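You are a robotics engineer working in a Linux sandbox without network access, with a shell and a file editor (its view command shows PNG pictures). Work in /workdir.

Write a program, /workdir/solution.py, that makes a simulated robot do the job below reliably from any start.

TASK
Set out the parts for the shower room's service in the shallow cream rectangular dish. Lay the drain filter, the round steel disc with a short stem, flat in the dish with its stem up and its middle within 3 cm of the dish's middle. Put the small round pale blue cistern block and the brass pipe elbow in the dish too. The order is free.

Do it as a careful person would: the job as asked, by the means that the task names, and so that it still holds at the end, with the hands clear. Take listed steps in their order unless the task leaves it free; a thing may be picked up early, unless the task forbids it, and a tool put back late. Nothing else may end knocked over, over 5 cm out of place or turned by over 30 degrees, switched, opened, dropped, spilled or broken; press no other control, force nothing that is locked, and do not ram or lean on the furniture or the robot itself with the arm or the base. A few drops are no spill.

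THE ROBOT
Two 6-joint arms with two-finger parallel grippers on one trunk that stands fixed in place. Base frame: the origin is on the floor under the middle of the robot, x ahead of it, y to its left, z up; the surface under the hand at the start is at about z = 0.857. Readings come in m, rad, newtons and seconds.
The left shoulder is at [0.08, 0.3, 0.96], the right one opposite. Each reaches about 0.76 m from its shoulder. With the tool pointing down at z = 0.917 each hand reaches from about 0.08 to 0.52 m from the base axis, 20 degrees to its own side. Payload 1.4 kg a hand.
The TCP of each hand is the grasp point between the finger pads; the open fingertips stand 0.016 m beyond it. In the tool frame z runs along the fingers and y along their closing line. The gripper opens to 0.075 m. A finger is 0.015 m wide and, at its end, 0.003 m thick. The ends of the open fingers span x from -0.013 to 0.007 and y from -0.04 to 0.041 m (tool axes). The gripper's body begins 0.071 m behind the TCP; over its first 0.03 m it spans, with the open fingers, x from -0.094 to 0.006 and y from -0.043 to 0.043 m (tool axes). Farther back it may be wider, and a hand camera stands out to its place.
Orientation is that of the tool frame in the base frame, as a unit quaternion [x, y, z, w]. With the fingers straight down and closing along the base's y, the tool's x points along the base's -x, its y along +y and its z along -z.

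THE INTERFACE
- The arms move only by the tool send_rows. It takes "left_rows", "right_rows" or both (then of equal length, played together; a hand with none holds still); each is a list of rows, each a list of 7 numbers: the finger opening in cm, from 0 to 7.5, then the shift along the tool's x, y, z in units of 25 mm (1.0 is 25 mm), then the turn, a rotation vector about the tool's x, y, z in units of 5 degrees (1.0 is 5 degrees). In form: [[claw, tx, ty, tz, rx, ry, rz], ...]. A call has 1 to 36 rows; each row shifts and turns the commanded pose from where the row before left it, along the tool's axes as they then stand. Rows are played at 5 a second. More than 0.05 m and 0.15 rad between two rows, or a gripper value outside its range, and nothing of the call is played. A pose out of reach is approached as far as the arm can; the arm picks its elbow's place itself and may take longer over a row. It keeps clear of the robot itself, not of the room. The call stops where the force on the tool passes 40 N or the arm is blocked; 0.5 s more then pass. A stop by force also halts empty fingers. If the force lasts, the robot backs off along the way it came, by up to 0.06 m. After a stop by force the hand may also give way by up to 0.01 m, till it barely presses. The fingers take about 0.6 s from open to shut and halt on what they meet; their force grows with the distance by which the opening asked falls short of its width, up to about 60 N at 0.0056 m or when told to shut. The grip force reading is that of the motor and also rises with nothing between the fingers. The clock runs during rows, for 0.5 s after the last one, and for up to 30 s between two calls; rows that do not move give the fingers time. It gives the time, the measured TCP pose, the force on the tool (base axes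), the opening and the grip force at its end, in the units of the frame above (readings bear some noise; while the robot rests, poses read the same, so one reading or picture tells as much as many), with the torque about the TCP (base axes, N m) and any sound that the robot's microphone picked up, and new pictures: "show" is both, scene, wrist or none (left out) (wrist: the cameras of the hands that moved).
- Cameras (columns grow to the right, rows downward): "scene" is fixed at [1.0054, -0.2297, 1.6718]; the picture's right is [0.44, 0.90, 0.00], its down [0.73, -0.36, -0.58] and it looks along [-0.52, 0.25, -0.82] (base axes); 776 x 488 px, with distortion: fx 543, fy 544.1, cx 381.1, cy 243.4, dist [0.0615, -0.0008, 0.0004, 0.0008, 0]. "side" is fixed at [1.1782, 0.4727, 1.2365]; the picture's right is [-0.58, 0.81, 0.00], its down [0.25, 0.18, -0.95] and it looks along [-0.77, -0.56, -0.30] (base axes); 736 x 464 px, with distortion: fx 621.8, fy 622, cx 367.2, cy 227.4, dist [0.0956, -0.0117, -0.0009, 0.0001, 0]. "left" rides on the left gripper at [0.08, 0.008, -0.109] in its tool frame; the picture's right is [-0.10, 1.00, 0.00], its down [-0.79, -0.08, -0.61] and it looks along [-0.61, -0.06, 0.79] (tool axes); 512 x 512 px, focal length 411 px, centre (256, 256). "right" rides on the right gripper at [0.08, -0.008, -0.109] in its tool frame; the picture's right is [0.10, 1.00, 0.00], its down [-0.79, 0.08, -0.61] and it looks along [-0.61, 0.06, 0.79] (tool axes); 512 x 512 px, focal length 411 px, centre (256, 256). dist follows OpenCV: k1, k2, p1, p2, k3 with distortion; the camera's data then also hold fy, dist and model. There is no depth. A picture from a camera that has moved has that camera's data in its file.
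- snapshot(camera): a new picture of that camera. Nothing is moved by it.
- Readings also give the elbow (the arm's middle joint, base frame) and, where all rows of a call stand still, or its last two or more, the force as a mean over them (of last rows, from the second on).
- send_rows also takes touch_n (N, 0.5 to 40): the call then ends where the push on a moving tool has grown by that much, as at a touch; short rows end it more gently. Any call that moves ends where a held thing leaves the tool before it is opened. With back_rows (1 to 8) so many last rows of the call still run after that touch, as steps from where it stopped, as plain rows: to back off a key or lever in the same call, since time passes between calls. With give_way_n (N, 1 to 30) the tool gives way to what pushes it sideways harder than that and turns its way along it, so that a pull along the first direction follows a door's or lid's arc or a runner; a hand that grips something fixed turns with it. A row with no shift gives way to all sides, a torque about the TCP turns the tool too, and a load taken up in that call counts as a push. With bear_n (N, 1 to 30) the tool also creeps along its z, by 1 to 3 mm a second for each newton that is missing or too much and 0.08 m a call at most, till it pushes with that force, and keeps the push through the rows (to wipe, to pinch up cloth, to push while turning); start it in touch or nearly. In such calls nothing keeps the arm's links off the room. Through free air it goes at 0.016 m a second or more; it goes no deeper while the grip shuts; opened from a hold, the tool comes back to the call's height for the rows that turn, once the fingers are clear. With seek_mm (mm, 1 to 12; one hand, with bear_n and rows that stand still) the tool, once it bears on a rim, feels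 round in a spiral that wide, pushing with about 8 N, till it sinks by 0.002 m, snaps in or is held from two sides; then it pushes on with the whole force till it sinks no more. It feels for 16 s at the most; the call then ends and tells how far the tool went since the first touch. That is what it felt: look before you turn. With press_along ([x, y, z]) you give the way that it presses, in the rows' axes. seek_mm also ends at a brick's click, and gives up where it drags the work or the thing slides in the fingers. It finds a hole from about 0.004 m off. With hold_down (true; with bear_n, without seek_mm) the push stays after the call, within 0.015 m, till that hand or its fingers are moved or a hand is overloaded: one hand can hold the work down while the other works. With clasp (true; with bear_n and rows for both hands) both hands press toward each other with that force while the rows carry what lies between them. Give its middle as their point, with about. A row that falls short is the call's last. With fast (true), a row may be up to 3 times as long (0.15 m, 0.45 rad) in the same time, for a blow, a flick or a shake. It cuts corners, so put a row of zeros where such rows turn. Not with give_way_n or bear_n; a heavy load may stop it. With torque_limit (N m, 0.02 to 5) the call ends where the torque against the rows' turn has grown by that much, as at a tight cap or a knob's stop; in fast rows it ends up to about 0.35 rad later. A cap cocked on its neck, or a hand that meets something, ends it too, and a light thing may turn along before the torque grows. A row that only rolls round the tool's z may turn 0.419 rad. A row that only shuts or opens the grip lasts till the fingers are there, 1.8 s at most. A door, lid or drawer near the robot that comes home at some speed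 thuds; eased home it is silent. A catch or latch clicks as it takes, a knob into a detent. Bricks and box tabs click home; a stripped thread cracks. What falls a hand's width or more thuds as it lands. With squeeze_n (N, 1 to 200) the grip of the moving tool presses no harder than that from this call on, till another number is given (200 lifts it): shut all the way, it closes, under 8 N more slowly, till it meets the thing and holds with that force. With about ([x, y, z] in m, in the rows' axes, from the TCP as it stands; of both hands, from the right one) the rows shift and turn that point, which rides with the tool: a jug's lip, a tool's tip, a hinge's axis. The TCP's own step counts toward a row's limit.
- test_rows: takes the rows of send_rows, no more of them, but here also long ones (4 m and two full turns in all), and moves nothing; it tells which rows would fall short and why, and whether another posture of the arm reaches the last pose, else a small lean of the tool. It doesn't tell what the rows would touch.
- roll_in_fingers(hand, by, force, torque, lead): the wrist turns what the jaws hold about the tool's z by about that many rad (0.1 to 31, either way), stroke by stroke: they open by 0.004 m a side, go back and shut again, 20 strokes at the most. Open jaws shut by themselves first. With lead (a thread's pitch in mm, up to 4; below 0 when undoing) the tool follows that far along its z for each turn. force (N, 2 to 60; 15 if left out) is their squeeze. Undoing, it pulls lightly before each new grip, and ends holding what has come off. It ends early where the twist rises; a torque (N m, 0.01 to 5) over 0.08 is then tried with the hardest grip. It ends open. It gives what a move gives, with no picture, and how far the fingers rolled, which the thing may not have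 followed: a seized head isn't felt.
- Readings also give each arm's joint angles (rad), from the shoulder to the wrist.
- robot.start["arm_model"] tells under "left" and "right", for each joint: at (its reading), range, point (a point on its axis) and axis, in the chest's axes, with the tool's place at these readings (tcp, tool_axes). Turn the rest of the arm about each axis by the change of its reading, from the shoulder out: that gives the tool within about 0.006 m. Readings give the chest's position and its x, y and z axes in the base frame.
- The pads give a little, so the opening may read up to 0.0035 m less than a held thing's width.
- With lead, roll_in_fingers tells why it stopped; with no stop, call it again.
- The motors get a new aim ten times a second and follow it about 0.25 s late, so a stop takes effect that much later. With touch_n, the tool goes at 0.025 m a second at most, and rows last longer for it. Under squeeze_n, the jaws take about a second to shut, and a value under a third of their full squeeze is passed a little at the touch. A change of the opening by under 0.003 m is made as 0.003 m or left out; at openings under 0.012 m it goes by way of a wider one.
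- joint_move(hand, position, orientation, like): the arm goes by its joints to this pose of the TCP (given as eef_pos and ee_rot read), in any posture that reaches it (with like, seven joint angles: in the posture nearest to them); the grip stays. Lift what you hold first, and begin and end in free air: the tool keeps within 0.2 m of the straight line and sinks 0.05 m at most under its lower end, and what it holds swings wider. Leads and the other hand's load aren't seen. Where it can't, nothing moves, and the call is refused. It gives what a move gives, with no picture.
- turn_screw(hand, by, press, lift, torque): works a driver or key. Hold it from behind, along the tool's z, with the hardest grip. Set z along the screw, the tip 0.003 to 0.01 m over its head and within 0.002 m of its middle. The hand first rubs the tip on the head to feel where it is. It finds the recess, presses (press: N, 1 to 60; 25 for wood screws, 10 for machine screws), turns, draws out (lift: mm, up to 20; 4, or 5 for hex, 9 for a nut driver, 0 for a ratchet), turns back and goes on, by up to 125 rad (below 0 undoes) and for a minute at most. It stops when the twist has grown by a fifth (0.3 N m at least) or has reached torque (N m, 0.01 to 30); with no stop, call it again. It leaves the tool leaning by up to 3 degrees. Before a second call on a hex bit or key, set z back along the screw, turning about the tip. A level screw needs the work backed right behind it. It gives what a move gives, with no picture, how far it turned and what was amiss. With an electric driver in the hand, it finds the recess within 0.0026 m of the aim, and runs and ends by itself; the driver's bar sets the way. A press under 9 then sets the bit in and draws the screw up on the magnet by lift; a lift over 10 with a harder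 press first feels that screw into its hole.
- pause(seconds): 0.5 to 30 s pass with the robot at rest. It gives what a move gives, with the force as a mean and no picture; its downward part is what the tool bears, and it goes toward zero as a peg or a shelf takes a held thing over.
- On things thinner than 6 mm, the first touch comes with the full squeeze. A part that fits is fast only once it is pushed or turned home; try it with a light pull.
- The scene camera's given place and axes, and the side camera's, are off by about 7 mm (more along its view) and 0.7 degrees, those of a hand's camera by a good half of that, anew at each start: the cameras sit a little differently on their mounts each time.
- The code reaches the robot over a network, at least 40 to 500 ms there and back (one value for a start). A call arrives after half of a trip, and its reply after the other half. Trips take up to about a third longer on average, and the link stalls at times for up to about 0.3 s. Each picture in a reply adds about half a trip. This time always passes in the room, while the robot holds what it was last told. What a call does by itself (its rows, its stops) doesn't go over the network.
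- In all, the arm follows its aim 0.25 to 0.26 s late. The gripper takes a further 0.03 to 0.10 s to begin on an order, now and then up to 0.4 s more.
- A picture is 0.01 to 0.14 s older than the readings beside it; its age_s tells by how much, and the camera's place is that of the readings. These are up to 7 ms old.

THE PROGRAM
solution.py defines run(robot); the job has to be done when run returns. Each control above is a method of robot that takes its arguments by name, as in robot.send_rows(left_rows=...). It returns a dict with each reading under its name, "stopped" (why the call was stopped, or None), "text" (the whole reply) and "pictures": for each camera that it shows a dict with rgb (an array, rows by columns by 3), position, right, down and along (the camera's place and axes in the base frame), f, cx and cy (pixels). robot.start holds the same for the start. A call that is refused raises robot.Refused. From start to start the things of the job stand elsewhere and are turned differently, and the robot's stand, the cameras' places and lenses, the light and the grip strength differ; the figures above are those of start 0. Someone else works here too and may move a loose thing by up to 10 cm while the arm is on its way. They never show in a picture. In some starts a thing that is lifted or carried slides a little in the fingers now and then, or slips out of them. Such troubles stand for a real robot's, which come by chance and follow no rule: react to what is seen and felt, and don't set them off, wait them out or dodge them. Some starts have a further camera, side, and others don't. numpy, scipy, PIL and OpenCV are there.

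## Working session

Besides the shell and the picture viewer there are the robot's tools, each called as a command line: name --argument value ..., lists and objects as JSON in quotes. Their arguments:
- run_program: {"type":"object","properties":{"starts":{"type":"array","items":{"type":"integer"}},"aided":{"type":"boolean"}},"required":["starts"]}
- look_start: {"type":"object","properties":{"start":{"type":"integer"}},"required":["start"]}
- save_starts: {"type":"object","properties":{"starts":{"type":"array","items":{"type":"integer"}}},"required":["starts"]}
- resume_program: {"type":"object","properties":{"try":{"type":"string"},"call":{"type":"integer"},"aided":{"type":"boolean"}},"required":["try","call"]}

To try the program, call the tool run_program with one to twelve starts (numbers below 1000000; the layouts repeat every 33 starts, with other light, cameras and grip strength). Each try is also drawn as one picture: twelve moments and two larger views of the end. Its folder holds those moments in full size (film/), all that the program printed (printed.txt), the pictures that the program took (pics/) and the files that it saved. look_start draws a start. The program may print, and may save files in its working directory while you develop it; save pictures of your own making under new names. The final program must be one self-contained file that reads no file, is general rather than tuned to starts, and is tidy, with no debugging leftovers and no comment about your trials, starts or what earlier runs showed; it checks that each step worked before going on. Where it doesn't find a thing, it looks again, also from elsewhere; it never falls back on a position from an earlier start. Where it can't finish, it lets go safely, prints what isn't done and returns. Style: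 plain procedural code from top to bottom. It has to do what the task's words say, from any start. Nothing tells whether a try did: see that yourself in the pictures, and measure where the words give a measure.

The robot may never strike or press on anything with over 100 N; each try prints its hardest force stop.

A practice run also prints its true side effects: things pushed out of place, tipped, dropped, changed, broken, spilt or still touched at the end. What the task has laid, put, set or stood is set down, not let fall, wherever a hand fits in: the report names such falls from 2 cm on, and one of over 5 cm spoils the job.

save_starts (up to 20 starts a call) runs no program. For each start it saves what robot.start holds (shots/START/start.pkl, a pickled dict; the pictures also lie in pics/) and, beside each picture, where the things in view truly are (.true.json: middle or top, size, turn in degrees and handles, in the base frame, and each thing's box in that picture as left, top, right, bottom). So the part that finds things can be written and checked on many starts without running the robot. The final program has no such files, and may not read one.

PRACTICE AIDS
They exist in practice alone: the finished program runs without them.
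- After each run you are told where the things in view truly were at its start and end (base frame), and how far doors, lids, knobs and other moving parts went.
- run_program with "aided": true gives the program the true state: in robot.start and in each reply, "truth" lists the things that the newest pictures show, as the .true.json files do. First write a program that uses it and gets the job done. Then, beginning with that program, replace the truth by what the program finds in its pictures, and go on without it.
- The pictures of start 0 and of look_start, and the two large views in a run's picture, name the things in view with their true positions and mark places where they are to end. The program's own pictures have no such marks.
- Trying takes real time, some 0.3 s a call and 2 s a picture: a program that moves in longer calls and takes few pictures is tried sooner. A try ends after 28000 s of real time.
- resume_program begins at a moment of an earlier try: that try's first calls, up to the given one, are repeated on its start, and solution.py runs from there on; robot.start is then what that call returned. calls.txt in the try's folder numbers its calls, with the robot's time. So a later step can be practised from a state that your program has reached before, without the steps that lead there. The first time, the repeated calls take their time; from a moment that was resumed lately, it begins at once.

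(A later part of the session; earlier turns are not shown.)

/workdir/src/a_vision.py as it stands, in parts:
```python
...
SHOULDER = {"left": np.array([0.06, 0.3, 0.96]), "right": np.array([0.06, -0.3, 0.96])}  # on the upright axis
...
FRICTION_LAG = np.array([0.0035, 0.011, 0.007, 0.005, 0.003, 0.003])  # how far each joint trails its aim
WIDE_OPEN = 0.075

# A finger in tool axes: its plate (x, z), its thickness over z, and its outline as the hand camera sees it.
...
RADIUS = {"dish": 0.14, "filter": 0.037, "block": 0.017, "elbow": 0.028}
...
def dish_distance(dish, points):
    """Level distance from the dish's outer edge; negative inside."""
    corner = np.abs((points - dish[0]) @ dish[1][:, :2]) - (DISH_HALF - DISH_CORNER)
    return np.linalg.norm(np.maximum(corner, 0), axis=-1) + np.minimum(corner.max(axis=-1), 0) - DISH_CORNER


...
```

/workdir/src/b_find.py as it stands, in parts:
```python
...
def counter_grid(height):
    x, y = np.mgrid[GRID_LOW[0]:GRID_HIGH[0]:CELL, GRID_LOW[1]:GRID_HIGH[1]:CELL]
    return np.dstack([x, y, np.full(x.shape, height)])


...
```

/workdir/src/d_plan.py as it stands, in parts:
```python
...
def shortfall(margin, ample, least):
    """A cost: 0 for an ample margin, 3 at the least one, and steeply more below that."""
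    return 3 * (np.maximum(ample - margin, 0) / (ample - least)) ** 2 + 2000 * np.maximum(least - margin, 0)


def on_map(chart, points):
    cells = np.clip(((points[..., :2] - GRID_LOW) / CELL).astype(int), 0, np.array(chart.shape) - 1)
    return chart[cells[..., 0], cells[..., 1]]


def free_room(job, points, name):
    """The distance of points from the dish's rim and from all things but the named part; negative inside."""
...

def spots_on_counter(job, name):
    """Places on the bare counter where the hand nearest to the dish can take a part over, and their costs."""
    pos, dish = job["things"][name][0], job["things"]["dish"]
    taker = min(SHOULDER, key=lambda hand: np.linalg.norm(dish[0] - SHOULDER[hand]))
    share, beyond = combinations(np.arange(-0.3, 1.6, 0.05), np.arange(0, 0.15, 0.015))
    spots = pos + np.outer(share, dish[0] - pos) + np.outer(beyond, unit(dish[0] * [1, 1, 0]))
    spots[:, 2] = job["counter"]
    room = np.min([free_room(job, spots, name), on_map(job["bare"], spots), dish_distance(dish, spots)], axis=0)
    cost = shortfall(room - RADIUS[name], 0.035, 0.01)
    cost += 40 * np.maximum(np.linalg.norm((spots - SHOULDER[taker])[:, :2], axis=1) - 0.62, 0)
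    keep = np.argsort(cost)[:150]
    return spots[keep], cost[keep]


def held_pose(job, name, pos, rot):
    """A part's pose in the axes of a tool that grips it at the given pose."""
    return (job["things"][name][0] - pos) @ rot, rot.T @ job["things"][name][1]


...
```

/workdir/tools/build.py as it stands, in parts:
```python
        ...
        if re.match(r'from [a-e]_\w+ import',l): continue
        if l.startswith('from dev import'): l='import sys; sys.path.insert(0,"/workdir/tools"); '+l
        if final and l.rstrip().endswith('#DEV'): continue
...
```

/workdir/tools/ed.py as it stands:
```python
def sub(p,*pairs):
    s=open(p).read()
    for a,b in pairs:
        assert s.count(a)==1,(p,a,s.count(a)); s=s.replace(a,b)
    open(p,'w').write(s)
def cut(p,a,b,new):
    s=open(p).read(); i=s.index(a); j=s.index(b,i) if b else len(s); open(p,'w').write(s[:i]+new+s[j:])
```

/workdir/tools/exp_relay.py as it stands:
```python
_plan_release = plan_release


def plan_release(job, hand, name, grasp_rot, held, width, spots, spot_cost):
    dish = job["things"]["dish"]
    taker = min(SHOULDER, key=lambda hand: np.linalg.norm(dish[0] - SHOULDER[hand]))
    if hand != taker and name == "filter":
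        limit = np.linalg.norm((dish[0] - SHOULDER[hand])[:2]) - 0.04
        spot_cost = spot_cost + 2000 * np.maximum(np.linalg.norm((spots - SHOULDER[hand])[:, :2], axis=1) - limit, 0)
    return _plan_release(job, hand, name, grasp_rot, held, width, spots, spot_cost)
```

run_program --starts '[113,104]' --aided true

```text
start 113: the program ran to its end; ended at 578 s after 327 calls; force stops 0; side effects: none; picture: runs/020_start113/film.png
truly, at the start (base frame, m): drain hair trap middle [0.671, 0.244, 0.87], turned 22.0 degrees; cream welcome tray top [0.656, -0.029, 0.859], turned -1.0 degrees; cistern block middle [0.717, -0.229, 0.867], turned 121.0 degrees; cream welcome tray middle [0.656, -0.029, 0.865], turned -1.0 degrees; brass elbow middle [0.636, -0.304, 0.866], turned 141.0 degrees; plain soap round middle [0.779, 0.285, 0.864], turned 91.0 degrees; rechargeable cell middle [0.795, -0.285, 0.866], turned -91.0 degrees; rechargeable cell middle [0.796, -0.322, 0.866], turned -93.0 degrees; sewing things drawer middle [0.654, -0.528, 0.679], slid to 0.0 (shut 0.0, open 0.304); rechargeable cell middle [0.795, -0.253, 0.866], turned -91.0 degrees; plain soap round middle [0.794, 0.225, 0.864], turned 91.0 degrees; plain soap round middle [0.78, 0.165, 0.864], turned 91.0 degrees; spare soaps drawer middle [0.648, 0.054, 0.679], slid to 0.0 (shut 0.0, open 0.304); cell tray middle [0.834, -0.284, 0.864], turned -89.0 degrees; travel bottle middle [0.828, 0.396, 0.904], turned 91.0 degrees; travel bottle cap middle [0.828, 0.396, 0.948], turned 91.0 degrees
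truly, at the end (base frame, m): drain hair trap middle [0.672, 0.121, 0.87], turned 4.0 degrees; cream welcome tray top [0.656, -0.029, 0.859], turned -1.0 degrees; cistern block middle [0.703, -0.047, 0.871], turned 154.0 degrees; cream welcome tray middle [0.656, -0.029, 0.865], turned -1.0 degrees; brass elbow middle [0.591, -0.012, 0.87], turned -161.0 degrees
truly, parts that move: sewing things drawer slides from 0 (shut) to 304 (open) mm: 0 at the start, 0 to 0 on the way, 0 at the end; spare soaps drawer slides from 0 (shut) to 304 (open) mm: 0 at the start, 0 to 0 on the way, 0 at the end; cell test key slides from 0 (shut) to 3 (open) mm: -0 at the start, -0 to -0 on the way, -0 at the end; door keys drawer slides from 0 (shut) to 304 (open) mm: 0 at the start, 0 to 0 on the way, 0 at the end
Not done: the filter wasn't seen lying in the dish as asked.

start 104: the program ran to its end; ended at 680 s after 349 calls; force stops 0; side effects: none; picture: runs/020_start104/film.png
truly, at the start (base frame, m): drain hair trap middle [0.709, 0.294, 0.871], turned 29.0 degrees; cream welcome tray top [0.605, -0.024, 0.86], turned 11.0 degrees; cistern block middle [0.698, -0.253, 0.868], turned 65.0 degrees; cream welcome tray middle [0.605, -0.024, 0.866], turned 11.0 degrees; brass elbow middle [0.552, -0.342, 0.867], turned 74.0 degrees; rechargeable cell middle [0.764, -0.363, 0.867], turned -101.0 degrees; rechargeable cell middle [0.769, -0.326, 0.867], turned -99.0 degrees; rechargeable cell middle [0.773, -0.295, 0.867], turned -98.0 degrees; sewing things drawer middle [0.597, -0.549, 0.68], slid to 0.0 (shut 0.0, open 0.304); cell tray middle [0.808, -0.331, 0.865], turned -97.0 degrees; flat key middle [0.779, -0.446, 0.859], turned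 103.0 degrees; spare soaps drawer middle [0.667, 0.029, 0.68], slid to 0.0 (shut 0.0, open 0.304); plain soap round middle [0.826, 0.241, 0.865], turned 83.0 degrees; wind-up torch middle [0.527, -0.721, 0.878], turned -77.0 degrees; bamboo toothbrush middle [0.795, -0.521, 0.864], turned 79.0 degrees; rechargeable cell middle [0.842, -0.371, 0.867], turned -100.0 degrees
truly, at the end (base frame, m): drain hair trap middle [0.687, 0.127, 0.871], turned 18.0 degrees; cream welcome tray top [0.605, -0.024, 0.86], turned 11.0 degrees; cistern block middle [0.661, -0.029, 0.872], turned 101.0 degrees; cream welcome tray middle [0.605, -0.024, 0.866], turned 11.0 degrees; brass elbow middle [0.542, -0.017, 0.871], turned 111.0 degrees
truly, parts that move: sewing things drawer slides from 0 (shut) to 304 (open) mm: 0 at the start, 0 to 0 on the way, 0 at the end; spare soaps drawer slides from 0 (shut) to 304 (open) mm: 0 at the start, 0 to 0 on the way, 0 at the end; torch crank turns from -1e+06 (shut) to 1e+06 (open) degrees: -0 at the start, -0 to -0 on the way, -0 at the end; cell test key slides from 0 (shut) to 3 (open) mm: -0 at the start, -0 to -0 on the way, -0 at the end
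Not done: the filter wasn't seen lying in the dish as asked.
```

```bash
cd /workdir && grep -e release -e fetch -e drag runs/020_start113/log.txt | awk '$1>30 && $1<100' | cut -c1-135; python3 - <<'E'
import sys; sys.path.insert(0,'/workdir/tools')
from ed import *
cut('/workdir/src/d_plan.py','def spots_on_counter(','def held_pose(','''def spots_on_counter(job, name):
    """Places on the bare counter where one hand can leave a part for the other, and their costs."""
    dish = job["things"]["dish"]
    spots = counter_grid(job["counter"])[::5, ::5].reshape(-1, 3)
    room = np.min([free_room(job, spots, name), on_map(job["bare"], spots), dish_distance(dish, spots)], axis=0)
    reach = np.max([np.linalg.norm((spots - shoulder)[:, :2], axis=1) for shoulder in SHOULDER.values()], axis=0)
    cost = shortfall(room - RADIUS[name], 0.03, 0.005) + 50 * np.maximum(reach - EASY_REACH, 0)
    cost += 5 * np.linalg.norm(spots - job["things"][name][0], axis=1)
    keep = np.argsort(cost)[:90]
    return spots[keep], cost[keep]


''')
sub('/workdir/src/a_vision.py',('WIDE_OPEN = 0.075\n','EASY_REACH = 0.62  # from the shoulder, on the counter\nWIDE_OPEN = 0.075\n'))
E
python3 tools/build.py tools/exp_relay.py
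```

```text
34  release left filter cost 49.6 spot [-0.015  0.015  0.004] swing 0.0 nod 9.0 spare 0.022
34  release left filter cost 4.9 spot [ 0.006  0.151 -0.   ] swing 0.0 nod 3.0 spare 0.027
50  release left filter cost 49.4 spot [-0.015  0.015  0.004] swing 0.0 nod 6.0 spare 0.025
50  release right filter cost 0.4 spot [-0.     0.     0.004] swing -20.0 nod -3.0 spare 0.035
50 fetch filter left
76  release left filter cost 49.2 spot [-0.015  0.015  0.004] swing 0.0 nod 6.0 spare 0.024
76  release left filter cost 4.6 spot [0.007 0.148 0.   ] swing 0.0 nod 0.0 spare 0.028
89  release left filter cost 49.4 spot [-0.015  0.015  0.004] swing 0.0 nod 6.0 spare 0.023
89  release right filter cost 0.4 spot [-0.     0.     0.004] swing -20.0 nod -3.0 spare 0.034
89 fetch filter left
1336 lines
unused: set()
```

run_program --starts '[113,104]' --aided true

```text
start 113: the program ran to its end; ended at 210 s after 107 calls; force stops 0; side effects: none; picture: runs/021_start113/film.png
truly, at the start (base frame, m): drain hair trap middle [0.671, 0.244, 0.87], turned 22.0 degrees; cream welcome tray top [0.656, -0.029, 0.859], turned -1.0 degrees; cistern block middle [0.717, -0.229, 0.867], turned 121.0 degrees; cream welcome tray middle [0.656, -0.029, 0.865], turned -1.0 degrees; brass elbow middle [0.636, -0.304, 0.866], turned 141.0 degrees; plain soap round middle [0.779, 0.285, 0.864], turned 91.0 degrees; rechargeable cell middle [0.795, -0.285, 0.866], turned -91.0 degrees; rechargeable cell middle [0.796, -0.322, 0.866], turned -93.0 degrees; sewing things drawer middle [0.654, -0.528, 0.679], slid to 0.0 (shut 0.0, open 0.304); rechargeable cell middle [0.795, -0.253, 0.866], turned -91.0 degrees; plain soap round middle [0.794, 0.225,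 0.864], turned 91.0 degrees; plain soap round middle [0.78, 0.165, 0.864], turned 91.0 degrees; spare soaps drawer middle [0.648, 0.054, 0.679], slid to 0.0 (shut 0.0, open 0.304); cell tray middle [0.834, -0.284, 0.864], turned -89.0 degrees; travel bottle middle [0.828, 0.396, 0.904], turned 91.0 degrees; travel bottle cap middle [0.828, 0.396, 0.948], turned 91.0 degrees
truly, at the end (base frame, m): drain hair trap middle [0.652, -0.021, 0.874], turned -12.0 degrees; cream welcome tray top [0.656, -0.029, 0.859], turned -1.0 degrees; cistern block middle [0.582, 0.014, 0.871], turned -176.0 degrees; cream welcome tray middle [0.656, -0.029, 0.865], turned -1.0 degrees; brass elbow middle [0.587, -0.055, 0.87], turned 172.0 degrees
truly, parts that move: sewing things drawer slides from 0 (shut) to 304 (open) mm: 0 at the start, 0 to 0 on the way, 0 at the end; spare soaps drawer slides from 0 (shut) to 304 (open) mm: 0 at the start, 0 to 0 on the way, 0 at the end; cell test key slides from 0 (shut) to 3 (open) mm: -0 at the start, -0 to -0 on the way, -0 at the end; door keys drawer slides from 0 (shut) to 304 (open) mm: 0 at the start, 0 to 0 on the way, 0 at the end

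start 104: the program ran to its end; ended at 228 s after 111 calls; force stops 0; side effects: none; picture: runs/021_start104/film.png
truly, at the start (base frame, m): drain hair trap middle [0.709, 0.294, 0.871], turned 29.0 degrees; cream welcome tray top [0.605, -0.024, 0.86], turned 11.0 degrees; cistern block middle [0.698, -0.253, 0.868], turned 65.0 degrees; cream welcome tray middle [0.605, -0.024, 0.866], turned 11.0 degrees; brass elbow middle [0.552, -0.342, 0.867], turned 74.0 degrees; rechargeable cell middle [0.764, -0.363, 0.867], turned -101.0 degrees; rechargeable cell middle [0.769, -0.326, 0.867], turned -99.0 degrees; rechargeable cell middle [0.773, -0.295, 0.867], turned -98.0 degrees; sewing things drawer middle [0.597, -0.549, 0.68], slid to 0.0 (shut 0.0, open 0.304); cell tray middle [0.808, -0.331, 0.865], turned -97.0 degrees; flat key middle [0.779, -0.446, 0.859], turned 103.0 degrees; spare soaps drawer middle [0.667, 0.029, 0.68], slid to 0.0 (shut 0.0, open 0.304); plain soap round middle [0.826, 0.241, 0.865], turned 83.0 degrees; wind-up torch middle [0.527, -0.721, 0.878], turned -77.0 degrees; bamboo toothbrush middle [0.795, -0.521, 0.864], turned 79.0 degrees; rechargeable cell middle [0.842, -0.371, 0.867], turned -100.0 degrees
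truly, at the end (base frame, m): drain hair trap middle [0.605, -0.019, 0.875], turned -1.0 degrees; cream welcome tray top [0.605, -0.024, 0.86], turned 11.0 degrees; cistern block middle [0.673, -0.035, 0.872], turned 103.0 degrees; cream welcome tray middle [0.605, -0.024, 0.866], turned 11.0 degrees; brass elbow middle [0.54, -0.056, 0.871], turned 102.0 degrees
truly, parts that move: sewing things drawer slides from 0 (shut) to 304 (open) mm: 0 at the start, 0 to 0 on the way, 0 at the end; spare soaps drawer slides from 0 (shut) to 304 (open) mm: 0 at the start, 0 to 0 on the way, 0 at the end; torch crank turns from -1e+06 (shut) to 1e+06 (open) degrees: -0 at the start, -0 to -0 on the way, -0 at the end; door keys drawer slides from 0 (shut) to 304 (open) mm: 0 at the start, 0 to 0 on the way, 0 at the end; cell test key slides from 0 (shut) to 3 (open) mm: -0 at the start, -0 to -0 on the way, -0 at the end
```

```bash
cd /workdir && ls && ls runs | tail -5 && python3 tools/build.py && wc -l solution.py src/*.py && cat tools/build.py && cat tools/sum.sh
```

```text
pics
runs
shots
solution.py
src
start0
tools
view
019_start22
020_start104
020_start113
021_start104
021_start113
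1324 lines
unused: set()
  1324 solution.py
   407 src/a_vision.py
   212 src/b_find.py
   220 src/c_arm.py
   158 src/d_plan.py
   331 src/e_job.py
  2652 total
import sys,glob,re
final='final' in sys.argv
out=''
for f in sorted(glob.glob('/workdir/src/[a-e]_*.py')):
    for l in open(f):
        if re.match(r'from [a-e]_\w+ import',l): continue
        if l.startswith('from dev import'): l='import sys; sys.path.insert(0,"/workdir/tools"); '+l
        if final and l.rstrip().endswith('#DEV'): continue
        out+=l
for a in sys.argv[1:]:
    if a.endswith('.py'): out+='\n\n'+open(a).read()
open('/workdir/solution.py','w').write(out)
compile(out,'solution.py','exec'); print(len(out.splitlines()),'lines')
import symtable,builtins
top=symtable.symtable(out,'s','exec'); known={s.get_name() for s in top.get_symbols() if s.is_assigned() or s.is_imported()}
ok=known|set(dir(builtins))|(set() if final else {'LOG','SHOW','NOTE','BEGIN','END'}); used=set()
def walk(t):
    for s in t.get_symbols():
        if s.is_global() and s.is_referenced():
            used.add(s.get_name())
            if s.get_name() not in ok: print('UNDEFINED',s.get_name(),'in',t.get_name())
    for c in t.get_children(): walk(c)
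walk(top); print('unused:',known-used-{'run'})
for d in runs/$1_start*; do echo "== $d: $(grep -e ' fetch' -e STOP -e ' dragged' -e 'follow.*None' $d/log.txt | awk '{printf "%s ", ($2=="fetch" ? substr($3,1,1) substr($4,1,1) : ($2=="STOP" ? ($0~/left the tool/ ? "slip" : ($3=="None" ? "reach" : "STOP")) : $2))}')"; grep -e TRUTH -e END $d/log.txt | tr '\n' ' '; echo; done
```

```bash
cd /workdir && cat src/a_vision.py src/b_find.py
```

```text
"""Set out the drain filter, the brass elbow and the cistern block in the cream dish.

The scene camera finds the things by their outlines and colours. For each part, a hand camera lines its arm
up with the dish and finds the part again from close by. The hand grips the part, carries it low, feels it
down onto the dish's floor and looks whether all lies as asked. What doesn't is fetched again.

Lengths are in m and angles in rad unless noted. A pose is a pair: position and rotation matrix.
"""
import cv2
import numpy as np
from scipy.spatial.transform import Rotation
from dev import *  #DEV

UP = np.array([0.0, 0.0, 1.0])

# ---------------------------------------------------------------- the robot

SHOULDER = {"left": np.array([0.06, 0.3, 0.96]), "right": np.array([0.06, -0.3, 0.96])}  # on the upright axis
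SHOULDER_OUT, UPPER_ARM, FOREARM, WRIST_LINK = 0.02, 0.264, 0.2522, 0.074
STRETCHED = 0.5145  # upper arm and forearm at their straightest
WRIST_IN_TOOL = np.array([-0.044, 0.0, -0.1663])
JOINT_RANGE = np.array([[-2.4, -1.4, 0.14, -1.26, -1.45, -1.88], [2.4, 2.0, 2.7, 1.72, 1.45, 1.88]])
FRICTION_LAG = np.array([0.0035, 0.011, 0.007, 0.005, 0.003, 0.003])  # how far each joint trails its aim
EASY_REACH = 0.62  # from the shoulder, on the counter
WIDE_OPEN = 0.075

# A finger in tool axes: its plate (x, z), its thickness over z, and its outline as the hand camera sees it.
FINGER_PLATE = np.array([(0.007, -0.055), (0.007, 0.016), (-0.006, 0.016), (-0.055, -0.03), (-0.094, -0.047)])
FINGER_THICKNESS = ((-0.05, -0.036, -0.012, 0.016), (0.028, 0.018, 0.008, 0.003))
FINGER_OUTLINE = np.array([
    (-0.040, 0.0030, -0.018), (-0.022, 0.0014, 0.0), (-0.006, 0.0006, 0.016), (0.007, 0.0003, 0.016),
    (0.007, 0.0029, 0.016), (0.007, 0.0057, 0.0), (0.007, 0.0080, -0.012), (0.007, 0.0131, -0.024),
    (0.007, 0.0181, -0.036)])

# ---------------------------------------------------------------- the things

PARTS = ("filter", "elbow", "block")

# The parts are made of cylinders (end, end, radius).
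CYLINDERS = {
    "filter": [((0, 0, 0), (0, 0, 0.002), 0.0366), ((0, 0, 0.0095), (0, 0, 0.029), 0.006)],
    "block": [((0, 0, -0.0101), (0, 0, 0.0101), 0.0166), ((0, 0, -0.012), (0, 0, 0.012), 0.0153)],
    "elbow": [
        ((-0.009, -0.009, -0.0103), (-0.009, -0.009, 0.0103), 0.0088),
        ((-0.009, -0.009, 0), (0.011, -0.009, 0), 0.0087),
        ((-0.009, -0.009, 0), (-0.009, 0.011, 0), 0.0087),
        ((0.011, -0.009, 0), (0.021, -0.009, 0), 0.0098),
        ((-0.009, 0.011, 0), (-0.009, 0.021, 0), 0.0098),
    ],
}
DISH_HALF = np.array([0.120, 0.075])
DISH_CORNER, DISH_TAPER, DISH_WALL, DISH_FLOOR = 0.014, 0.002, 0.004, 0.0045
RADIUS = {"dish": 0.14, "filter": 0.037, "block": 0.017, "elbow": 0.028}
HEIGHT = {"dish": 0.020, "filter": 0.030, "block": 0.024, "elbow": 0.021}
FILTER_TIERS = [(0.037, 0.004), (0.022, 0.01), (0.007, 0.03)]  # radius and height of its brim, cone and stem
CROWN = {"filter": (0, 0, 0.029), "block": (0, 0, 0), "elbow": (-0.009, -0.009, 0)}  # where fingertips can bear
GRIP_WIDTH = {"filter": (0.006, 0.018), "block": (0.018, 0.04), "elbow": (0.012, 0.064)}  # openings of a hold

# Ways to grip the elbow: the closing line's angle (degrees), its middle (x, y), the width there, and a cost.
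ELBOW_GRIPS = [
    (0, 0.001, -0.007, 0.040, 0.0), (90, -0.007, 0.001, 0.040, 0.0),
    (15, 0.002, -0.0055, 0.042, 0.3), (75, -0.0055, 0.002, 0.042, 0.3),
    (-12, 0.001, -0.008, 0.044, 0.4), (102, -0.008, 0.001, 0.044, 0.4),
    (135, 0.001, 0.001, 0.057, 1.0)]

# ---------------------------------------------------------------- settings

NOMINAL_COUNTER = 0.857  # the stated height, used till the scene camera has measured it
SEARCH_RANGE = 0.86  # things are looked for this far from the shoulders
GRID_LOW, GRID_HIGH, CELL = (-0.3, -1.2), (1.0, 1.2), 0.003  # the maps of the counter
CLUTTER_HEIGHT = 0.03  # allowed for other things beside a part

# The least match that counts as a find: anywhere, and from close by. A leaning fit has to be better by a margin.
MATCH = {"dish": 0.55, "filter": 0.5, "block": 0.57, "elbow": 0.31}
CLOSE_MATCH = {"dish": 0.4, "filter": 0.42, "block": 0.49, "elbow": 0.33}
ASKEW_MARGIN = 0.1

# In the terms of contrast_image: each part's range of colour less the counter's, paleness, and a plain edge.
COLOUR = {
    "filter": ((-0.7, -0.6, -0.75), (0.4, 0.3, -0.1)),
    "block": ((-0.2, -0.9, -1.3), (0.7, 0.1, -0.35)),
    "elbow": ((-0.9, -0.3, 0.1), (-0.1, 0.9, 1.1)),
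}
PALE = np.float32([0.3, -1, 0])
CLEAR_STEP = 0.15

GRIP_FORCE = 30  # N
CARRY_HEIGHT = 0.035  # over the counter: clear of the rim, and no great fall for a part that slips
DRAG_LENGTH, DRAG_PRESS = 0.06, 0.006
TOO_COSTLY = 10  # a plan that costs more is out of reach or too tight
MOST_ATTEMPTS = 12  # for each part
VIEW_SWINGS = (0, 0.35, -0.35)  # the sides from which a hand camera looks, in turn


# ---------------------------------------------------------------- geometry

def unit(v):
    return v / np.maximum(np.linalg.norm(v, axis=-1, keepdims=True), 1e-12)


def turn(rotvec):
    return Rotation.from_rotvec(rotvec).as_matrix()


def turn_between(a, b):
    """Rotation vector, in the axes of a, that leads from orientation a to b."""
    return Rotation.from_matrix(a.T @ b).as_rotvec()


def about(axis, angle):
    return turn(np.multiply.outer(angle, np.eye(3)[axis]))


def heading(v):
    return np.arctan2(v[..., 1], v[..., 0])


def level(azimuth):
    return np.stack([np.cos(azimuth), np.sin(azimuth), 0 * azimuth], axis=-1)


def wrapped(angle):
    return (angle + np.pi) % (2 * np.pi) - np.pi


def combinations(*choices):
    return [grid.ravel() for grid in np.meshgrid(*choices, indexing="ij")]


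def ring(count):
    return level((np.arange(count) + 0.5) * 2 * np.pi / count)


def along_polyline(corners, step):
    """Evenly spaced points on a polyline, and its direction at each."""
    lengths = np.linalg.norm(np.diff(corners, axis=0), axis=1)
    marks = np.r_[0, np.cumsum(lengths)]
    s = np.arange(step / 2, marks[-1], step)
    piece = np.searchsorted(marks, s) - 1
    direction = unit(np.diff(corners, axis=0))[piece]
    return corners[piece] + (s - marks[piece])[:, None] * direction, direction


def dish_outline(step):
    corners = ring(24) * DISH_CORNER + np.sign(ring(24)) * np.r_[DISH_HALF - DISH_CORNER, 0]
    return along_polyline(np.r_[corners, corners[:1]], step)


def dish_distance(dish, points):
    """Level distance from the dish's outer edge; negative inside."""
    corner = np.abs((points - dish[0]) @ dish[1][:, :2]) - (DISH_HALF - DISH_CORNER)
    return np.linalg.norm(np.maximum(corner, 0), axis=-1) + np.minimum(corner.max(axis=-1), 0) - DISH_CORNER


def hulls(name):
    """Point sets whose convex hulls make up a shape (own frame)."""
    if name == "dish":
        outline = dish_outline(0.01)[0]
        return [np.r_[outline, outline + UP * HEIGHT["dish"]]]
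    pieces = []
    for a, b, radius in CYLINDERS[name]:
        spokes = radius * np.roll(ring(20), np.argmax(np.subtract(b, a)) + 1, axis=1)
        pieces.append(np.r_[a + spokes, b + spokes])
    return pieces


def underside(name, rot):
    """How far a shape, so turned, reaches below its origin."""
    return -np.min(rot[..., 2, :] @ np.vstack(hulls(name)).T, axis=-1)


def inside_cylinder(points, cylinder):
    a, b, radius = map(np.array, cylinder)
    s = (points - a) @ unit(b - a)
    off_axis = np.sum((points - a) ** 2, axis=-1) - s ** 2
    return (s > 0) & (s < np.linalg.norm(b - a)) & (off_axis < radius ** 2)


def cylinder_edges(cylinder, eye, step):
    """The rims and flanks of a cylinder that face the eye: points and directions."""
    a, b, radius = map(np.array, cylinder)
    axis = unit(b - a)
    side = unit(np.cross(axis, eye - a))
    front = np.cross(side, axis)
    spokes = ring(int(2 * np.pi * radius / step)) @ np.array([front, side, axis])
    edges = []
    for end, outward in ((a, -axis), (b, axis)):
        rim = end + radius * spokes
        seen = (np.sum((eye - rim) * spokes, axis=1) > 0) | ((eye - end) @ outward > 0)
        edges.append((rim[seen], np.cross(axis, spokes[seen])))
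    lean = min(1.0, radius / max((eye - a) @ front, 1e-6))
    for sign in (-1, 1):
        flank = radius * (lean * front + sign * np.sqrt(1 - lean ** 2) * side)
        edges.append(along_polyline(np.array([a, b]) + flank, step))
    return map(np.vstack, zip(*edges))


def dish_edges(which, eye):
    """The dish's edges: all plain ones ("dish"), the outermost ("contour") or those of its pale top ("rim")."""
    points, direction = dish_outline(0.005)
    outward = np.cross(direction, UP)
    near = np.sum((eye - points) * outward, axis=1) > 0
    top, foot = points + UP * HEIGHT["dish"], points - DISH_TAPER * outward
    if which == "contour":
        return np.where(near[:, None], foot, top), direction
    if which == "rim":
        return np.r_[top - 0.0005 * outward, (top - DISH_WALL * outward)[~near]], np.r_[direction, -direction[~near]]
    return np.r_[top - DISH_WALL / 2 * outward * near[:, None], foot[near]], np.r_[direction, direction[near]]


def visible_edges(name, eye):
    """Points and directions of the edges of a shape, seen from eye (all in its own frame)."""
    if name == "fingers":
        points, direction = along_polyline(FINGER_OUTLINE + [0, WIDE_OPEN / 2, 0], 0.001)
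        return np.r_[points, points * [1, -1, 1]], np.r_[direction, direction * [1, -1, 1]]
    if name not in PARTS:
        return dish_edges(name, eye)
    edges = []
    for cylinder in CYLINDERS[name]:
        points, direction = cylinder_edges(cylinder, eye, 0.0016)
        rays = points[:, None] + np.arange(0.0005, 0.05, 0.002)[:, None] * unit(eye - points)[:, None]
        seen = np.ones(len(points), bool)
        for other in CYLINDERS[name]:
            if other is not cylinder:
                seen &= ~inside_cylinder(rays, other).any(axis=1)
        edges.append((points[seen], direction[seen]))
    return tuple(map(np.vstack, zip(*edges)))


# ---------------------------------------------------------------- cameras

def contrast_image(rgb):
    """Log brightness and two log colour ratios, weighted so that colour edges outweigh shadows."""
    r, g, b = cv2.split(np.log(cv2.GaussianBlur(np.float32(rgb), (0, 0), 0.7) + 25))
    return cv2.merge([(r + g + b) / 3, 3 * (r - g), 2 * ((r + g) / 2 - b)])


def hue_of(colour):
    """A measure of yellow against orange that shadows leave alone."""
    return colour[..., 2] - 0.8 * colour[..., 1]


def camera_of(picture):
    axes = Rotation.from_matrix(np.array([picture[k] for k in ("right", "down", "along")]).T)
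    contrast = contrast_image(picture["rgb"])
    return {
        "rgb": np.ascontiguousarray(picture["rgb"], np.uint8),  #DEV
        "contrast": contrast,
        "size": contrast.shape[:2],
        "clear": np.ones(contrast.shape[:2], np.float32),
        "pos": np.array(picture["position"], float),
        "rot": axes.as_matrix(),
        "focal": np.array([picture["f"], picture.get("fy", picture["f"])], float),
        "centre": np.array([picture["cx"], picture["cy"]], float),
        "dist": np.array(picture.get("dist", np.zeros(5)), float),
    }


def project(cam, points):
    local = (points - cam["pos"]) @ cam["rot"]
    depth = np.maximum(local[..., 2], 1e-3)
    x, y = np.clip(local[..., 0] / depth, -2, 2), np.clip(local[..., 1] / depth, -2, 2)
    k1, k2, p1, p2, k3 = cam["dist"]
    r = x * x + y * y
    gain = 1 + r * (k1 + r * (k2 + r * k3))
    bent = [x * gain + 2 * p1 * x * y + p2 * (r + 2 * x * x), y * gain + p1 * (r + 2 * y * y) + 2 * p2 * x * y]
    return np.stack(bent, axis=-1) * cam["focal"] + cam["centre"]


def sample(image, pixels, border=cv2.BORDER_REPLICATE):
    """Image values at an array of pixel positions."""
    grid = np.float32(pixels if pixels.ndim == 3 else pixels[None])
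    values = cv2.remap(image, grid, None, cv2.INTER_LINEAR, borderMode=border)
    return values if pixels.ndim == 3 else values[0]


def outline_in(cam, name, pos, rot):
    """A shape's visible edge points (own frame), with their pixels and pixel normals."""
    points, direction = visible_edges(name, (cam["pos"] - pos) @ rot)
    pixels = project(cam, pos + points @ rot.T)
    tangent = unit(project(cam, pos + (points + 1e-4 * direction) @ rot.T) - pixels)
    return points, pixels, tangent[:, ::-1] * [1, -1]


def edge_strength(name, step):
    """How strongly a step in colour speaks for a shape's edge."""
    return step @ PALE if name == "rim" else np.linalg.norm(step, axis=-1)


def edge_match(cam, name, pos, rot):
    """How sharply the picture changes across the edges of a placed shape: 1 at best."""
    _, pixels, normal = outline_in(cam, name, pos, rot)
    step = edge_strength(name, sample(cam["contrast"], pixels + normal) - sample(cam["contrast"], pixels - normal))
    return np.mean(sample(cam["clear"], pixels, cv2.BORDER_CONSTANT) * step / np.hypot(step, CLEAR_STEP))


def refine(cam, name, pos, rot, loose_pos, loose_rot, reaches):
    """Pull a shape's edges onto the picture's edges, searching so many pixels in each round.

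    loose_pos and loose_rot are the expected errors of the given pose, per base axis."""
    def placed(change, points):
        return project(cam, pos + change[:3] + points @ (turn(change[3:]) @ rot).T)

    change = np.zeros(6)
    prior = np.diag(1 / np.r_[loose_pos, loose_rot] ** 2)
    for reach in reaches:
        points, pixels, normal = outline_in(cam, name, pos + change[:3], turn(change[3:]) @ rot)
        steps = np.arange(-reach - 0.5, reach + 0.6, 0.25)
        lines = pixels[:, None] + steps[:, None] * normal[:, None]
        sideways = (normal[:, ::-1] * [1, -1])[:, None]
        profile = sum(sample(cam["contrast"], lines + k * sideways) for k in (-1, 0, 1)) / 3
        slope = np.maximum(edge_strength(name, profile[:, 4:] - profile[:, :-4]), 0)
        best = np.argmax(slope * np.exp(-(steps[2:-2] / reach) ** 2 / 4), axis=1)
        offset, strength = steps[2:-2][best], slope.max(axis=1)
        trust = sample(cam["clear"], pixels, cv2.BORDER_CONSTANT) * strength ** 2 / (strength ** 2 + 0.05 ** 2)
        trust = trust * (np.abs(offset) < reach)
        jacobian = np.array([np.sum((placed(change + 1e-5 * e, points) - pixels) * normal, axis=1)
                             for e in np.eye(6)]).T / 1e-5
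        step = np.zeros(6)
        for _ in range(4):
            weight = 0.3 * trust / (1 + ((offset - jacobian @ step) / (0.3 * reach)) ** 2)
            step = np.linalg.solve((jacobian.T * weight) @ jacobian + prior,
                                   (jacobian.T * weight) @ offset - prior @ change)
        change += step
    return pos + change[:3], turn(change[3:]) @ rot


def silhouette(cam, name, pos, rot):
    mask = np.zeros(cam["size"], np.uint8)
    for points in hulls(name):
        pixels = np.round(project(cam, pos + points @ rot.T)).astype(np.int32)
        cv2.fillConvexPoly(mask, cv2.convexHull(pixels), 1)
< truncated lines 333-340 >
    """An ideal camera aimed at point, where a pixel measures scale; its picture is 2 half + 1 pixels wide."""
    along = unit(point - eye)
    right = unit(np.cross(along, UP))
    return {"pos": eye, "rot": np.c_[right, np.cross(along, right), along], "dist": np.zeros(5),
            "focal": np.linalg.norm(point - eye) / scale, "centre": half, "size": (2 * half + 1, 2 * half + 1)}


def seen_features(cam, view, name):
    """The picture redrawn for an aimed camera: two layers of edge direction and, for the elbow, one of brass."""
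    v, u = (np.indices(view["size"]) - view["centre"]) / view["focal"]
    pixels = project(cam, cam["pos"] + np.dstack([u, v, np.ones_like(u)]) @ view["rot"].T)
    blur = max(0.3, 0.6 * cam["focal"][0] / view["focal"])
    image = sample(cv2.GaussianBlur(cam["contrast"], (0, 0), blur), pixels)
    shown = sample(cam["clear"], pixels, cv2.BORDER_CONSTANT)
    gx, gy = cv2.Sobel(image, -1, 1, 0) / 8, cv2.Sobel(image, -1, 0, 1) / 8
    xx, yy, xy = (gx * gx).sum(axis=2), (gy * gy).sum(axis=2), (gx * gy).sum(axis=2)
    gain = shown / (xx + yy + 0.05 ** 2)
    layers = [(xx - yy) * gain, 2 * xy * gain]
    if name == "elbow":
        brass = shown * np.clip((hue_of(image) - np.median(hue_of(image)) - 0.1) / 0.2, 0, 1)
        layers.append(cv2.morphologyEx(brass, cv2.MORPH_CLOSE, disc(4)))
    return np.dstack(layers)


def expected_features(view, name, pos, rot):
    """Weights on the layers of seen_features that sum to 1 for a perfect picture of the shape."""
    _, pixels, normal = outline_in(view, name, pos, rot)
    column, row = np.clip(np.round(pixels).astype(int), 0, 2 * view["centre"]).T
    x, y = normal.T
    weights = np.zeros((*view["size"], 2), np.float32)
    np.add.at(weights, (row, column), np.c_[x * x - y * y, 2 * x * y] / len(x))
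    if name != "elbow":
        return weights
    inside = silhouette(view, name, pos, rot)
    around = cv2.dilate(inside, disc(6)) - inside
    return np.float32(np.dstack([weights, inside / inside.sum() - around / around.sum()]) / 2)


def search(cam, name, pos, rots, radius, depths=(1.0,), ruled_out=()):
    """The best match within radius of pos, among the given turns and depth ratios: score and pose.

    ruled_out lists level circles (middle, radius) in which the thing can't be."""
    scale, size = (0.0011, RADIUS[name] + 0.012) if name in PARTS else (0.002, 0.175)
    half = int(size / min(depths) / scale)
    slack = int(radius / scale)
    view = aimed_camera(cam["pos"], pos, half + slack, scale)
    seen = seen_features(cam, view, name)
    allowed = np.ones((2 * slack + 1, 2 * slack + 1), np.uint8)
    for middle, extent in ruled_out:
        circle = project(view, np.r_[middle[:2], pos[2]] + extent * ring(20)) - half
        cv2.fillConvexPoly(allowed, np.round(circle).astype(np.int32), 0)
    best = (-np.inf, pos, rots[0])
    for rot in rots:
        for depth in depths:
            expected = expected_features(aimed_camera(cam["pos"], pos, half, scale * depth), name, pos, rot)
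            _, score, _, corner = cv2.minMaxLoc(allowed * cv2.matchTemplate(seen, expected, cv2.TM_CCORR))
            if score > best[0]:
                local = np.r_[np.subtract(corner, slack), view["focal"]] * scale * depth
                best = (score, cam["pos"] + view["rot"] @ local, rot)
    return best


def match(cam, name, pos, rot):
    """How well the unhidden part of a placed shape fits the picture: 0 by chance, 1 at best."""
    pixels = outline_in(cam, name, pos, rot)[1]
    hidden = sample(1 - cam["clear"], pixels, cv2.BORDER_CONSTANT).mean()
    return search(cam, name, pos, [rot], 0.0)[0] / max(1 - hidden, 0.7)
from a_vision import *  #DEV


# ---------------------------------------------------------------- finding things in a picture

def yawed(degrees, rot=np.eye(3)):
    return turn(np.outer(np.radians(degrees), UP)) @ rot


def resting_turns(name):
    """The ways a part can lie on a level surface."""
    on_side = about(1, -np.pi / 2)
    if name == "elbow":
        return [*yawed(np.arange(0, 360, 12)), *yawed(np.arange(0, 360, 18), on_side)]
    return [np.eye(3), *yawed(np.arange(0, 180, 15), on_side)] if name == "block" else [np.eye(3)]


def askew_turns(name):
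    """The ways a part can lean on something."""
    count, lowest = {"filter": (50, 0.6), "block": (70, 0), "elbow": (30, 0)}[name]
    tilts = np.arccos(np.linspace(1, lowest, count))[:, None] * level(2.4 * np.arange(count))
    return (turn(tilts)[:, None] @ yawed(np.arange(0, 360, 24 if name == "elbow" else 360))).reshape(-1, 3, 3)


def onto_height(cam, pos, z):
    """The point at height z on the camera's ray through pos."""
    return cam["pos"] + (pos - cam["pos"]) * (z - cam["pos"][2]) / (pos[2] - cam["pos"][2])


def floor_at(dish, pos):
    return dish[0][2] + DISH_FLOOR * (dish_distance(dish, pos) < 0)


def counter_grid(height):
    x, y = np.mgrid[GRID_LOW[0]:GRID_HIGH[0]:CELL, GRID_LOW[1]:GRID_HIGH[1]:CELL]
    return np.dstack([x, y, np.full(x.shape, height)])


def ring_mean(image, inner, outer):
    count = int(outer / CELL) + 1
    distance = np.hypot(*np.mgrid[-count:count + 1, -count:count + 1]) * CELL
    kernel = np.float32((distance >= inner) & (distance <= outer))
    return cv2.filter2D(image, -1, kernel / kernel.sum())


def likely_places(cam, name, counter_z, count):
    """Places within the arms' range whose colours stand out the way the thing's do."""
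    grid = counter_grid(counter_z + HEIGHT[name] / 3)
    pixels = project(cam, grid)
    bright, red, yellow = cv2.split(sample(cam["contrast"], pixels))
    shown = sample(cam["clear"], pixels, cv2.BORDER_CONSTANT) > 0.5
    if name == "dish":
        tone = 2 * bright - yellow
        response = ring_mean(np.where(shown, tone, np.median(tone)), 0, 0.065)
    else:
        tone = yellow - 0.8 * red - 0.3 * bright if name == "elbow" else -yellow
        size = RADIUS[name]
        response = ring_mean(tone, 0, 0.7 * size) - ring_mean(tone, size + 0.008, size + 0.018)
    distance = np.min([np.linalg.norm(grid[..., :2] - base[:2], axis=2) for base in SHOULDER.values()], axis=0)
    response[(distance > SEARCH_RANGE) | ~shown] = -np.inf
    places = []
    while len(places) < count and np.isfinite(response.max()):
        row, column = np.unravel_index(np.argmax(response), response.shape)
        places.append(np.r_[grid[row, column, :2], counter_z + underside(name, np.eye(3))])
        cv2.circle(response, (int(column), int(row)), int(np.clip(RADIUS[name], 0.03, 0.08) / CELL), -np.inf, -1)
    return places


def find_dish(cam, counter_z, loose_z):
    """The dish's pose anywhere in a picture, or None."""
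    best = (MATCH["dish"], None)
    for pos in likely_places(cam, "dish", counter_z, 10):
        _, pos, rot = search(cam, "dish", pos, yawed(np.arange(0, 180, 3)), 0.07, (0.97, 1, 1.03))
        turns = yawed(np.arange(-6, 7, 2), rot)
        _, pos, rot = search(cam, "dish", onto_height(cam, pos, counter_z), turns, 0.03, (0.98, 1, 1.02))
        pos, rot = refine(cam, "dish", onto_height(cam, pos, counter_z), rot,
                          [0.02, 0.02, loose_z], [1e-5, 1e-5, 0.1], (4, 2, 1.5))
        score = match(cam, "dish", pos, rot)
        if score > best[0]:
            best = (score, (pos, rot))
        if score > 0.7:
            break
    cam["score"] = best[0]  #DEV
    return best[1]


def wood_colour(cam, dish):
    """The counter's colour: the commonest round the dish, on the side away from the robot."""
    offsets = np.vstack([ring(90) * radius for radius in np.arange(0.15, 0.3, 0.01)])
    pixels = project(cam, dish[0] + offsets[offsets @ unit(dish[0] * [1, 1, 0]) > -0.05])
    colours = sample(cam["contrast"], pixels)[sample(cam["clear"], pixels, cv2.BORDER_CONSTANT) > 0.5]
    return np.median(colours if len(colours) > 50 else cam["contrast"][cam["clear"] > 0], axis=0)


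def colour_of(cam, name, pos, rot):
    inside = (silhouette(cam, name, pos, rot) > 0) & (cam["clear"] > 0)
    return np.median(cam["contrast"][inside], axis=0) if inside.sum() > 20 else np.zeros(3)


def yellow_around(cam, pos, wood):
    """The share of a place's surroundings that is yellower than the counter, as on a yellow casing."""
    pixels = project(cam, pos + np.r_[ring(40) * 0.035, ring(40) * 0.048])
    return np.mean(hue_of(sample(cam["contrast"], pixels) - wood) > 0.3)


def find_part(cam, name, dish, ruled_out):
    """A part's pose anywhere in a picture but in the circles ruled out, or None."""
    wood = wood_colour(cam, dish)
    places = [(pos, 0.02) for pos in likely_places(cam, name, dish[0][2], 14)]
    places += [(dish[0] + along * dish[1][:, 0] + 0.01 * UP, 0.05) for along in (-0.075, 0, 0.075)]
    best = (MATCH[name], None)
    cam["all"] = []  #DEV
    for place, radius in places:
        score, pos, rot = search(cam, name, place, resting_turns(name), radius, ruled_out=ruled_out)
        if score < 0.5 * MATCH[name]:
            continue
        pos = onto_height(cam, pos, floor_at(dish, onto_height(cam, pos, place[2])) + underside(name, rot))
        pos, rot = refine(cam, name, pos, rot, [0.01, 0.01, 0.001], [1e-5, 1e-5, 0.2], (2, 1.5))
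        score = match(cam, name, pos, rot) - 0.4 * yellow_around(cam, pos, wood)
        colour = colour_of(cam, name, pos, rot) - wood
        cam["all"].append((score, pos, rot, np.all((colour > COLOUR[name][0]) & (colour < COLOUR[name][1])), colour))  #DEV
        if score > best[0] and np.all((colour > COLOUR[name][0]) & (colour < COLOUR[name][1])):
            best = (score, (pos, rot))
    cam["score"] = best[0]  #DEV
    return best[1]


def edges_beyond(cam, pos, rot):
    """The strength of edges that run just outside the placed dish, as they do where it is fitted too small."""
    _, pixels, normal = outline_in(cam, "contour", pos, rot)
    lines = pixels[:, None] - np.arange(3, 19)[:, None] * normal[:, None]
    paleness = sample(cam["contrast"], lines) @ PALE
    steps = (paleness[:, 2:] - paleness[:, :-2]) * sample(cam["clear"], lines[:, 1:-1], cv2.BORDER_CONSTANT)
    return np.abs(cv2.blur(steps / np.hypot(steps, CLEAR_STEP), (1, 7))).max(axis=1).mean()


def find_rim(cam, pos, rot):
    """The dish's exact pose near the given one in a hand camera's picture, or None."""
    across, poses = unit(np.cross(pos - cam["pos"], UP)), []
    for pitch, depth in zip(*combinations(np.linspace(-0.1, 0.1, 5), np.linspace(0.85, 1.15, 7))):
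        _, *rough = search(cam, "dish", pos, yawed([-4, 0, 4], turn(pitch * across) @ rot), 0.06, [depth])
        for reaches in ((24, 16, 12, 8, 5, 3, 2, 2), (9, 7, 5, 3, 2, 2)):
            poses.append(refine(cam, "rim", *rough, [0.03] * 3, [0.05, 0.05, 0.1], reaches))
    best = max(poses, key=lambda pose: edge_match(cam, "rim", *pose) - 0.7 * edges_beyond(cam, *pose))
    SHOW(cam, "dish", *best, edge_match(cam, "rim", *best))  #DEV
    return best if edge_match(cam, "rim", *best) > CLOSE_MATCH["dish"] else None


def fit_near(cam, name, pos, rots, radius, loose_tilt):
    """A part's best match in a hand camera's picture, within about radius of pos: score and pose."""
    _, pos, rot = search(cam, name, pos, rots, radius, (0.86, 0.93, 1, 1.07, 1.14) if len(rots) < 100 else (0.95, 1.05))
    nudges = np.transpose(combinations(*[[-0.14, 0, 0.14]] * 3)) if loose_tilt > 0.1 else np.outer([-0.04, 0, 0.04], UP)
    for size in (1.5, 0.7):
        _, pos, rot = search(cam, name, pos, turn(size * nudges) @ rot, 0.008, 1 + size * np.array([-0.025, 0, 0.025]))
    span = 0.002 * cam["focal"][0] / np.linalg.norm(pos - cam["pos"])
    pos, rot = refine(cam, name, pos, rot, [0.008] * 3, [loose_tilt, loose_tilt, 0.1], (span, 0.6 * span, 2, 1.5))
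    brass = colour_of(cam, name, pos, rot)[2] > 0.72
    score = match(cam, name, pos, rot) * (brass == (name == "elbow"))
    SHOW(cam, name, pos, rot, score)  #DEV
    return score, (pos, rot)


def find_near(cam, name, pos, radius):
    """The pose of a part that lies or leans within radius of pos in a hand camera's picture, or None."""
    score, pose = fit_near(cam, name, pos, resting_turns(name), radius, 0.01)
    if 0.15 < score < 0.6:
        askew_score, askew_pose = fit_near(cam, name, pos, askew_turns(name), radius, 0.2)
        if askew_score > max(score, CLOSE_MATCH[name]) + ASKEW_MARGIN:
            return askew_pose
    return pose if score > CLOSE_MATCH[name] else None


def find_in_dish(cam, name, dish, ruled_out):
    """A part's pose in the dish in a hand camera's picture, or None."""
    x, y = combinations([-0.08, -0.027, 0.027, 0.08], [-0.03, 0.03])
    floor = dish[0][2] + DISH_FLOOR
    places = dish[0] + np.c_[x, y] @ dish[1].T[:2] + (DISH_FLOOR + underside(name, np.eye(3))) * UP
    fits = [search(cam, name, place, resting_turns(name), 0.035, ruled_out=ruled_out) for place in places]
    for _, pos, rot in sorted(fits, key=lambda fit: -fit[0])[:4]:
        pos = onto_height(cam, pos, floor + underside(name, rot))
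        if dish_distance(dish, pos) > 0:
            continue
        score, (pos, rot) = fit_near(cam, name, pos, [rot], 0.01, 0.1 if name == "filter" else 0.01)
        if score > CLOSE_MATCH[name] and abs(pos[2] - underside(name, rot) - floor) < 0.012:
            if dish_distance(dish, pos) > -RADIUS[name] - DISH_WALL:
                pos, rot = find_near(cam, name, pos, 0.01) or (pos, rot)
            return onto_height(cam, pos, floor + underside(name, rot)), rot
    return None


def map_counter(cam, things):
    """Two maps over the grid: the distance to other things, and to the end of the visible counter."""
    dish = things["dish"]
    grid = counter_grid(dish[0][2] + 0.01)
    pixels = project(cam, grid)
    image = sample(cv2.GaussianBlur(cam["contrast"], (0, 0), 1.2), pixels)
    shown = sample(cv2.erode(cam["clear"], disc(18)), pixels, cv2.BORDER_CONSTANT) > 0.99
    known = sample(cv2.dilate(sum(silhouette(cam, name, *pose) for name, pose in things.items()), disc(5)), pixels) > 0
    off = image - wood_colour(cam, dish)
    wood = np.uint8(shown & (known | (off[..., 0] > -0.3) & (np.abs(off[..., 1:]) < 0.3).all(axis=2)))
    wood = cv2.morphologyEx(cv2.medianBlur(wood, 5), cv2.MORPH_OPEN, disc(6))
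    labels = cv2.connectedComponents(wood)[1]
    bare = np.uint8(labels == labels.flat[np.argmin(dish_distance(dish, grid) + (wood == 0))]) & wood
    top = cv2.morphologyEx(bare | ~shown, cv2.MORPH_CLOSE, disc(50))
    slope = np.sqrt((cv2.Sobel(image, -1, 1, 0) ** 2 + cv2.Sobel(image, -1, 0, 1) ** 2).sum(axis=2)) / 8
    edges = np.uint8((slope > 0.09) & shown & ~known) & cv2.erode(top, disc(6))
    clutter = np.zeros_like(wood)
    outlines = cv2.findContours(cv2.morphologyEx(edges, cv2.MORPH_CLOSE, disc(2)),
                                cv2.RETR_EXTERNAL, cv2.CHAIN_APPROX_SIMPLE)[0]
    cv2.drawContours(clutter, outlines, -1, 1, -1)
    clutter = cv2.morphologyEx(clutter, cv2.MORPH_OPEN, disc(2))
    return [cv2.distanceTransform(free, cv2.DIST_L2, 5) * CELL for free in (1 - clutter, bare & (1 - clutter))]
```

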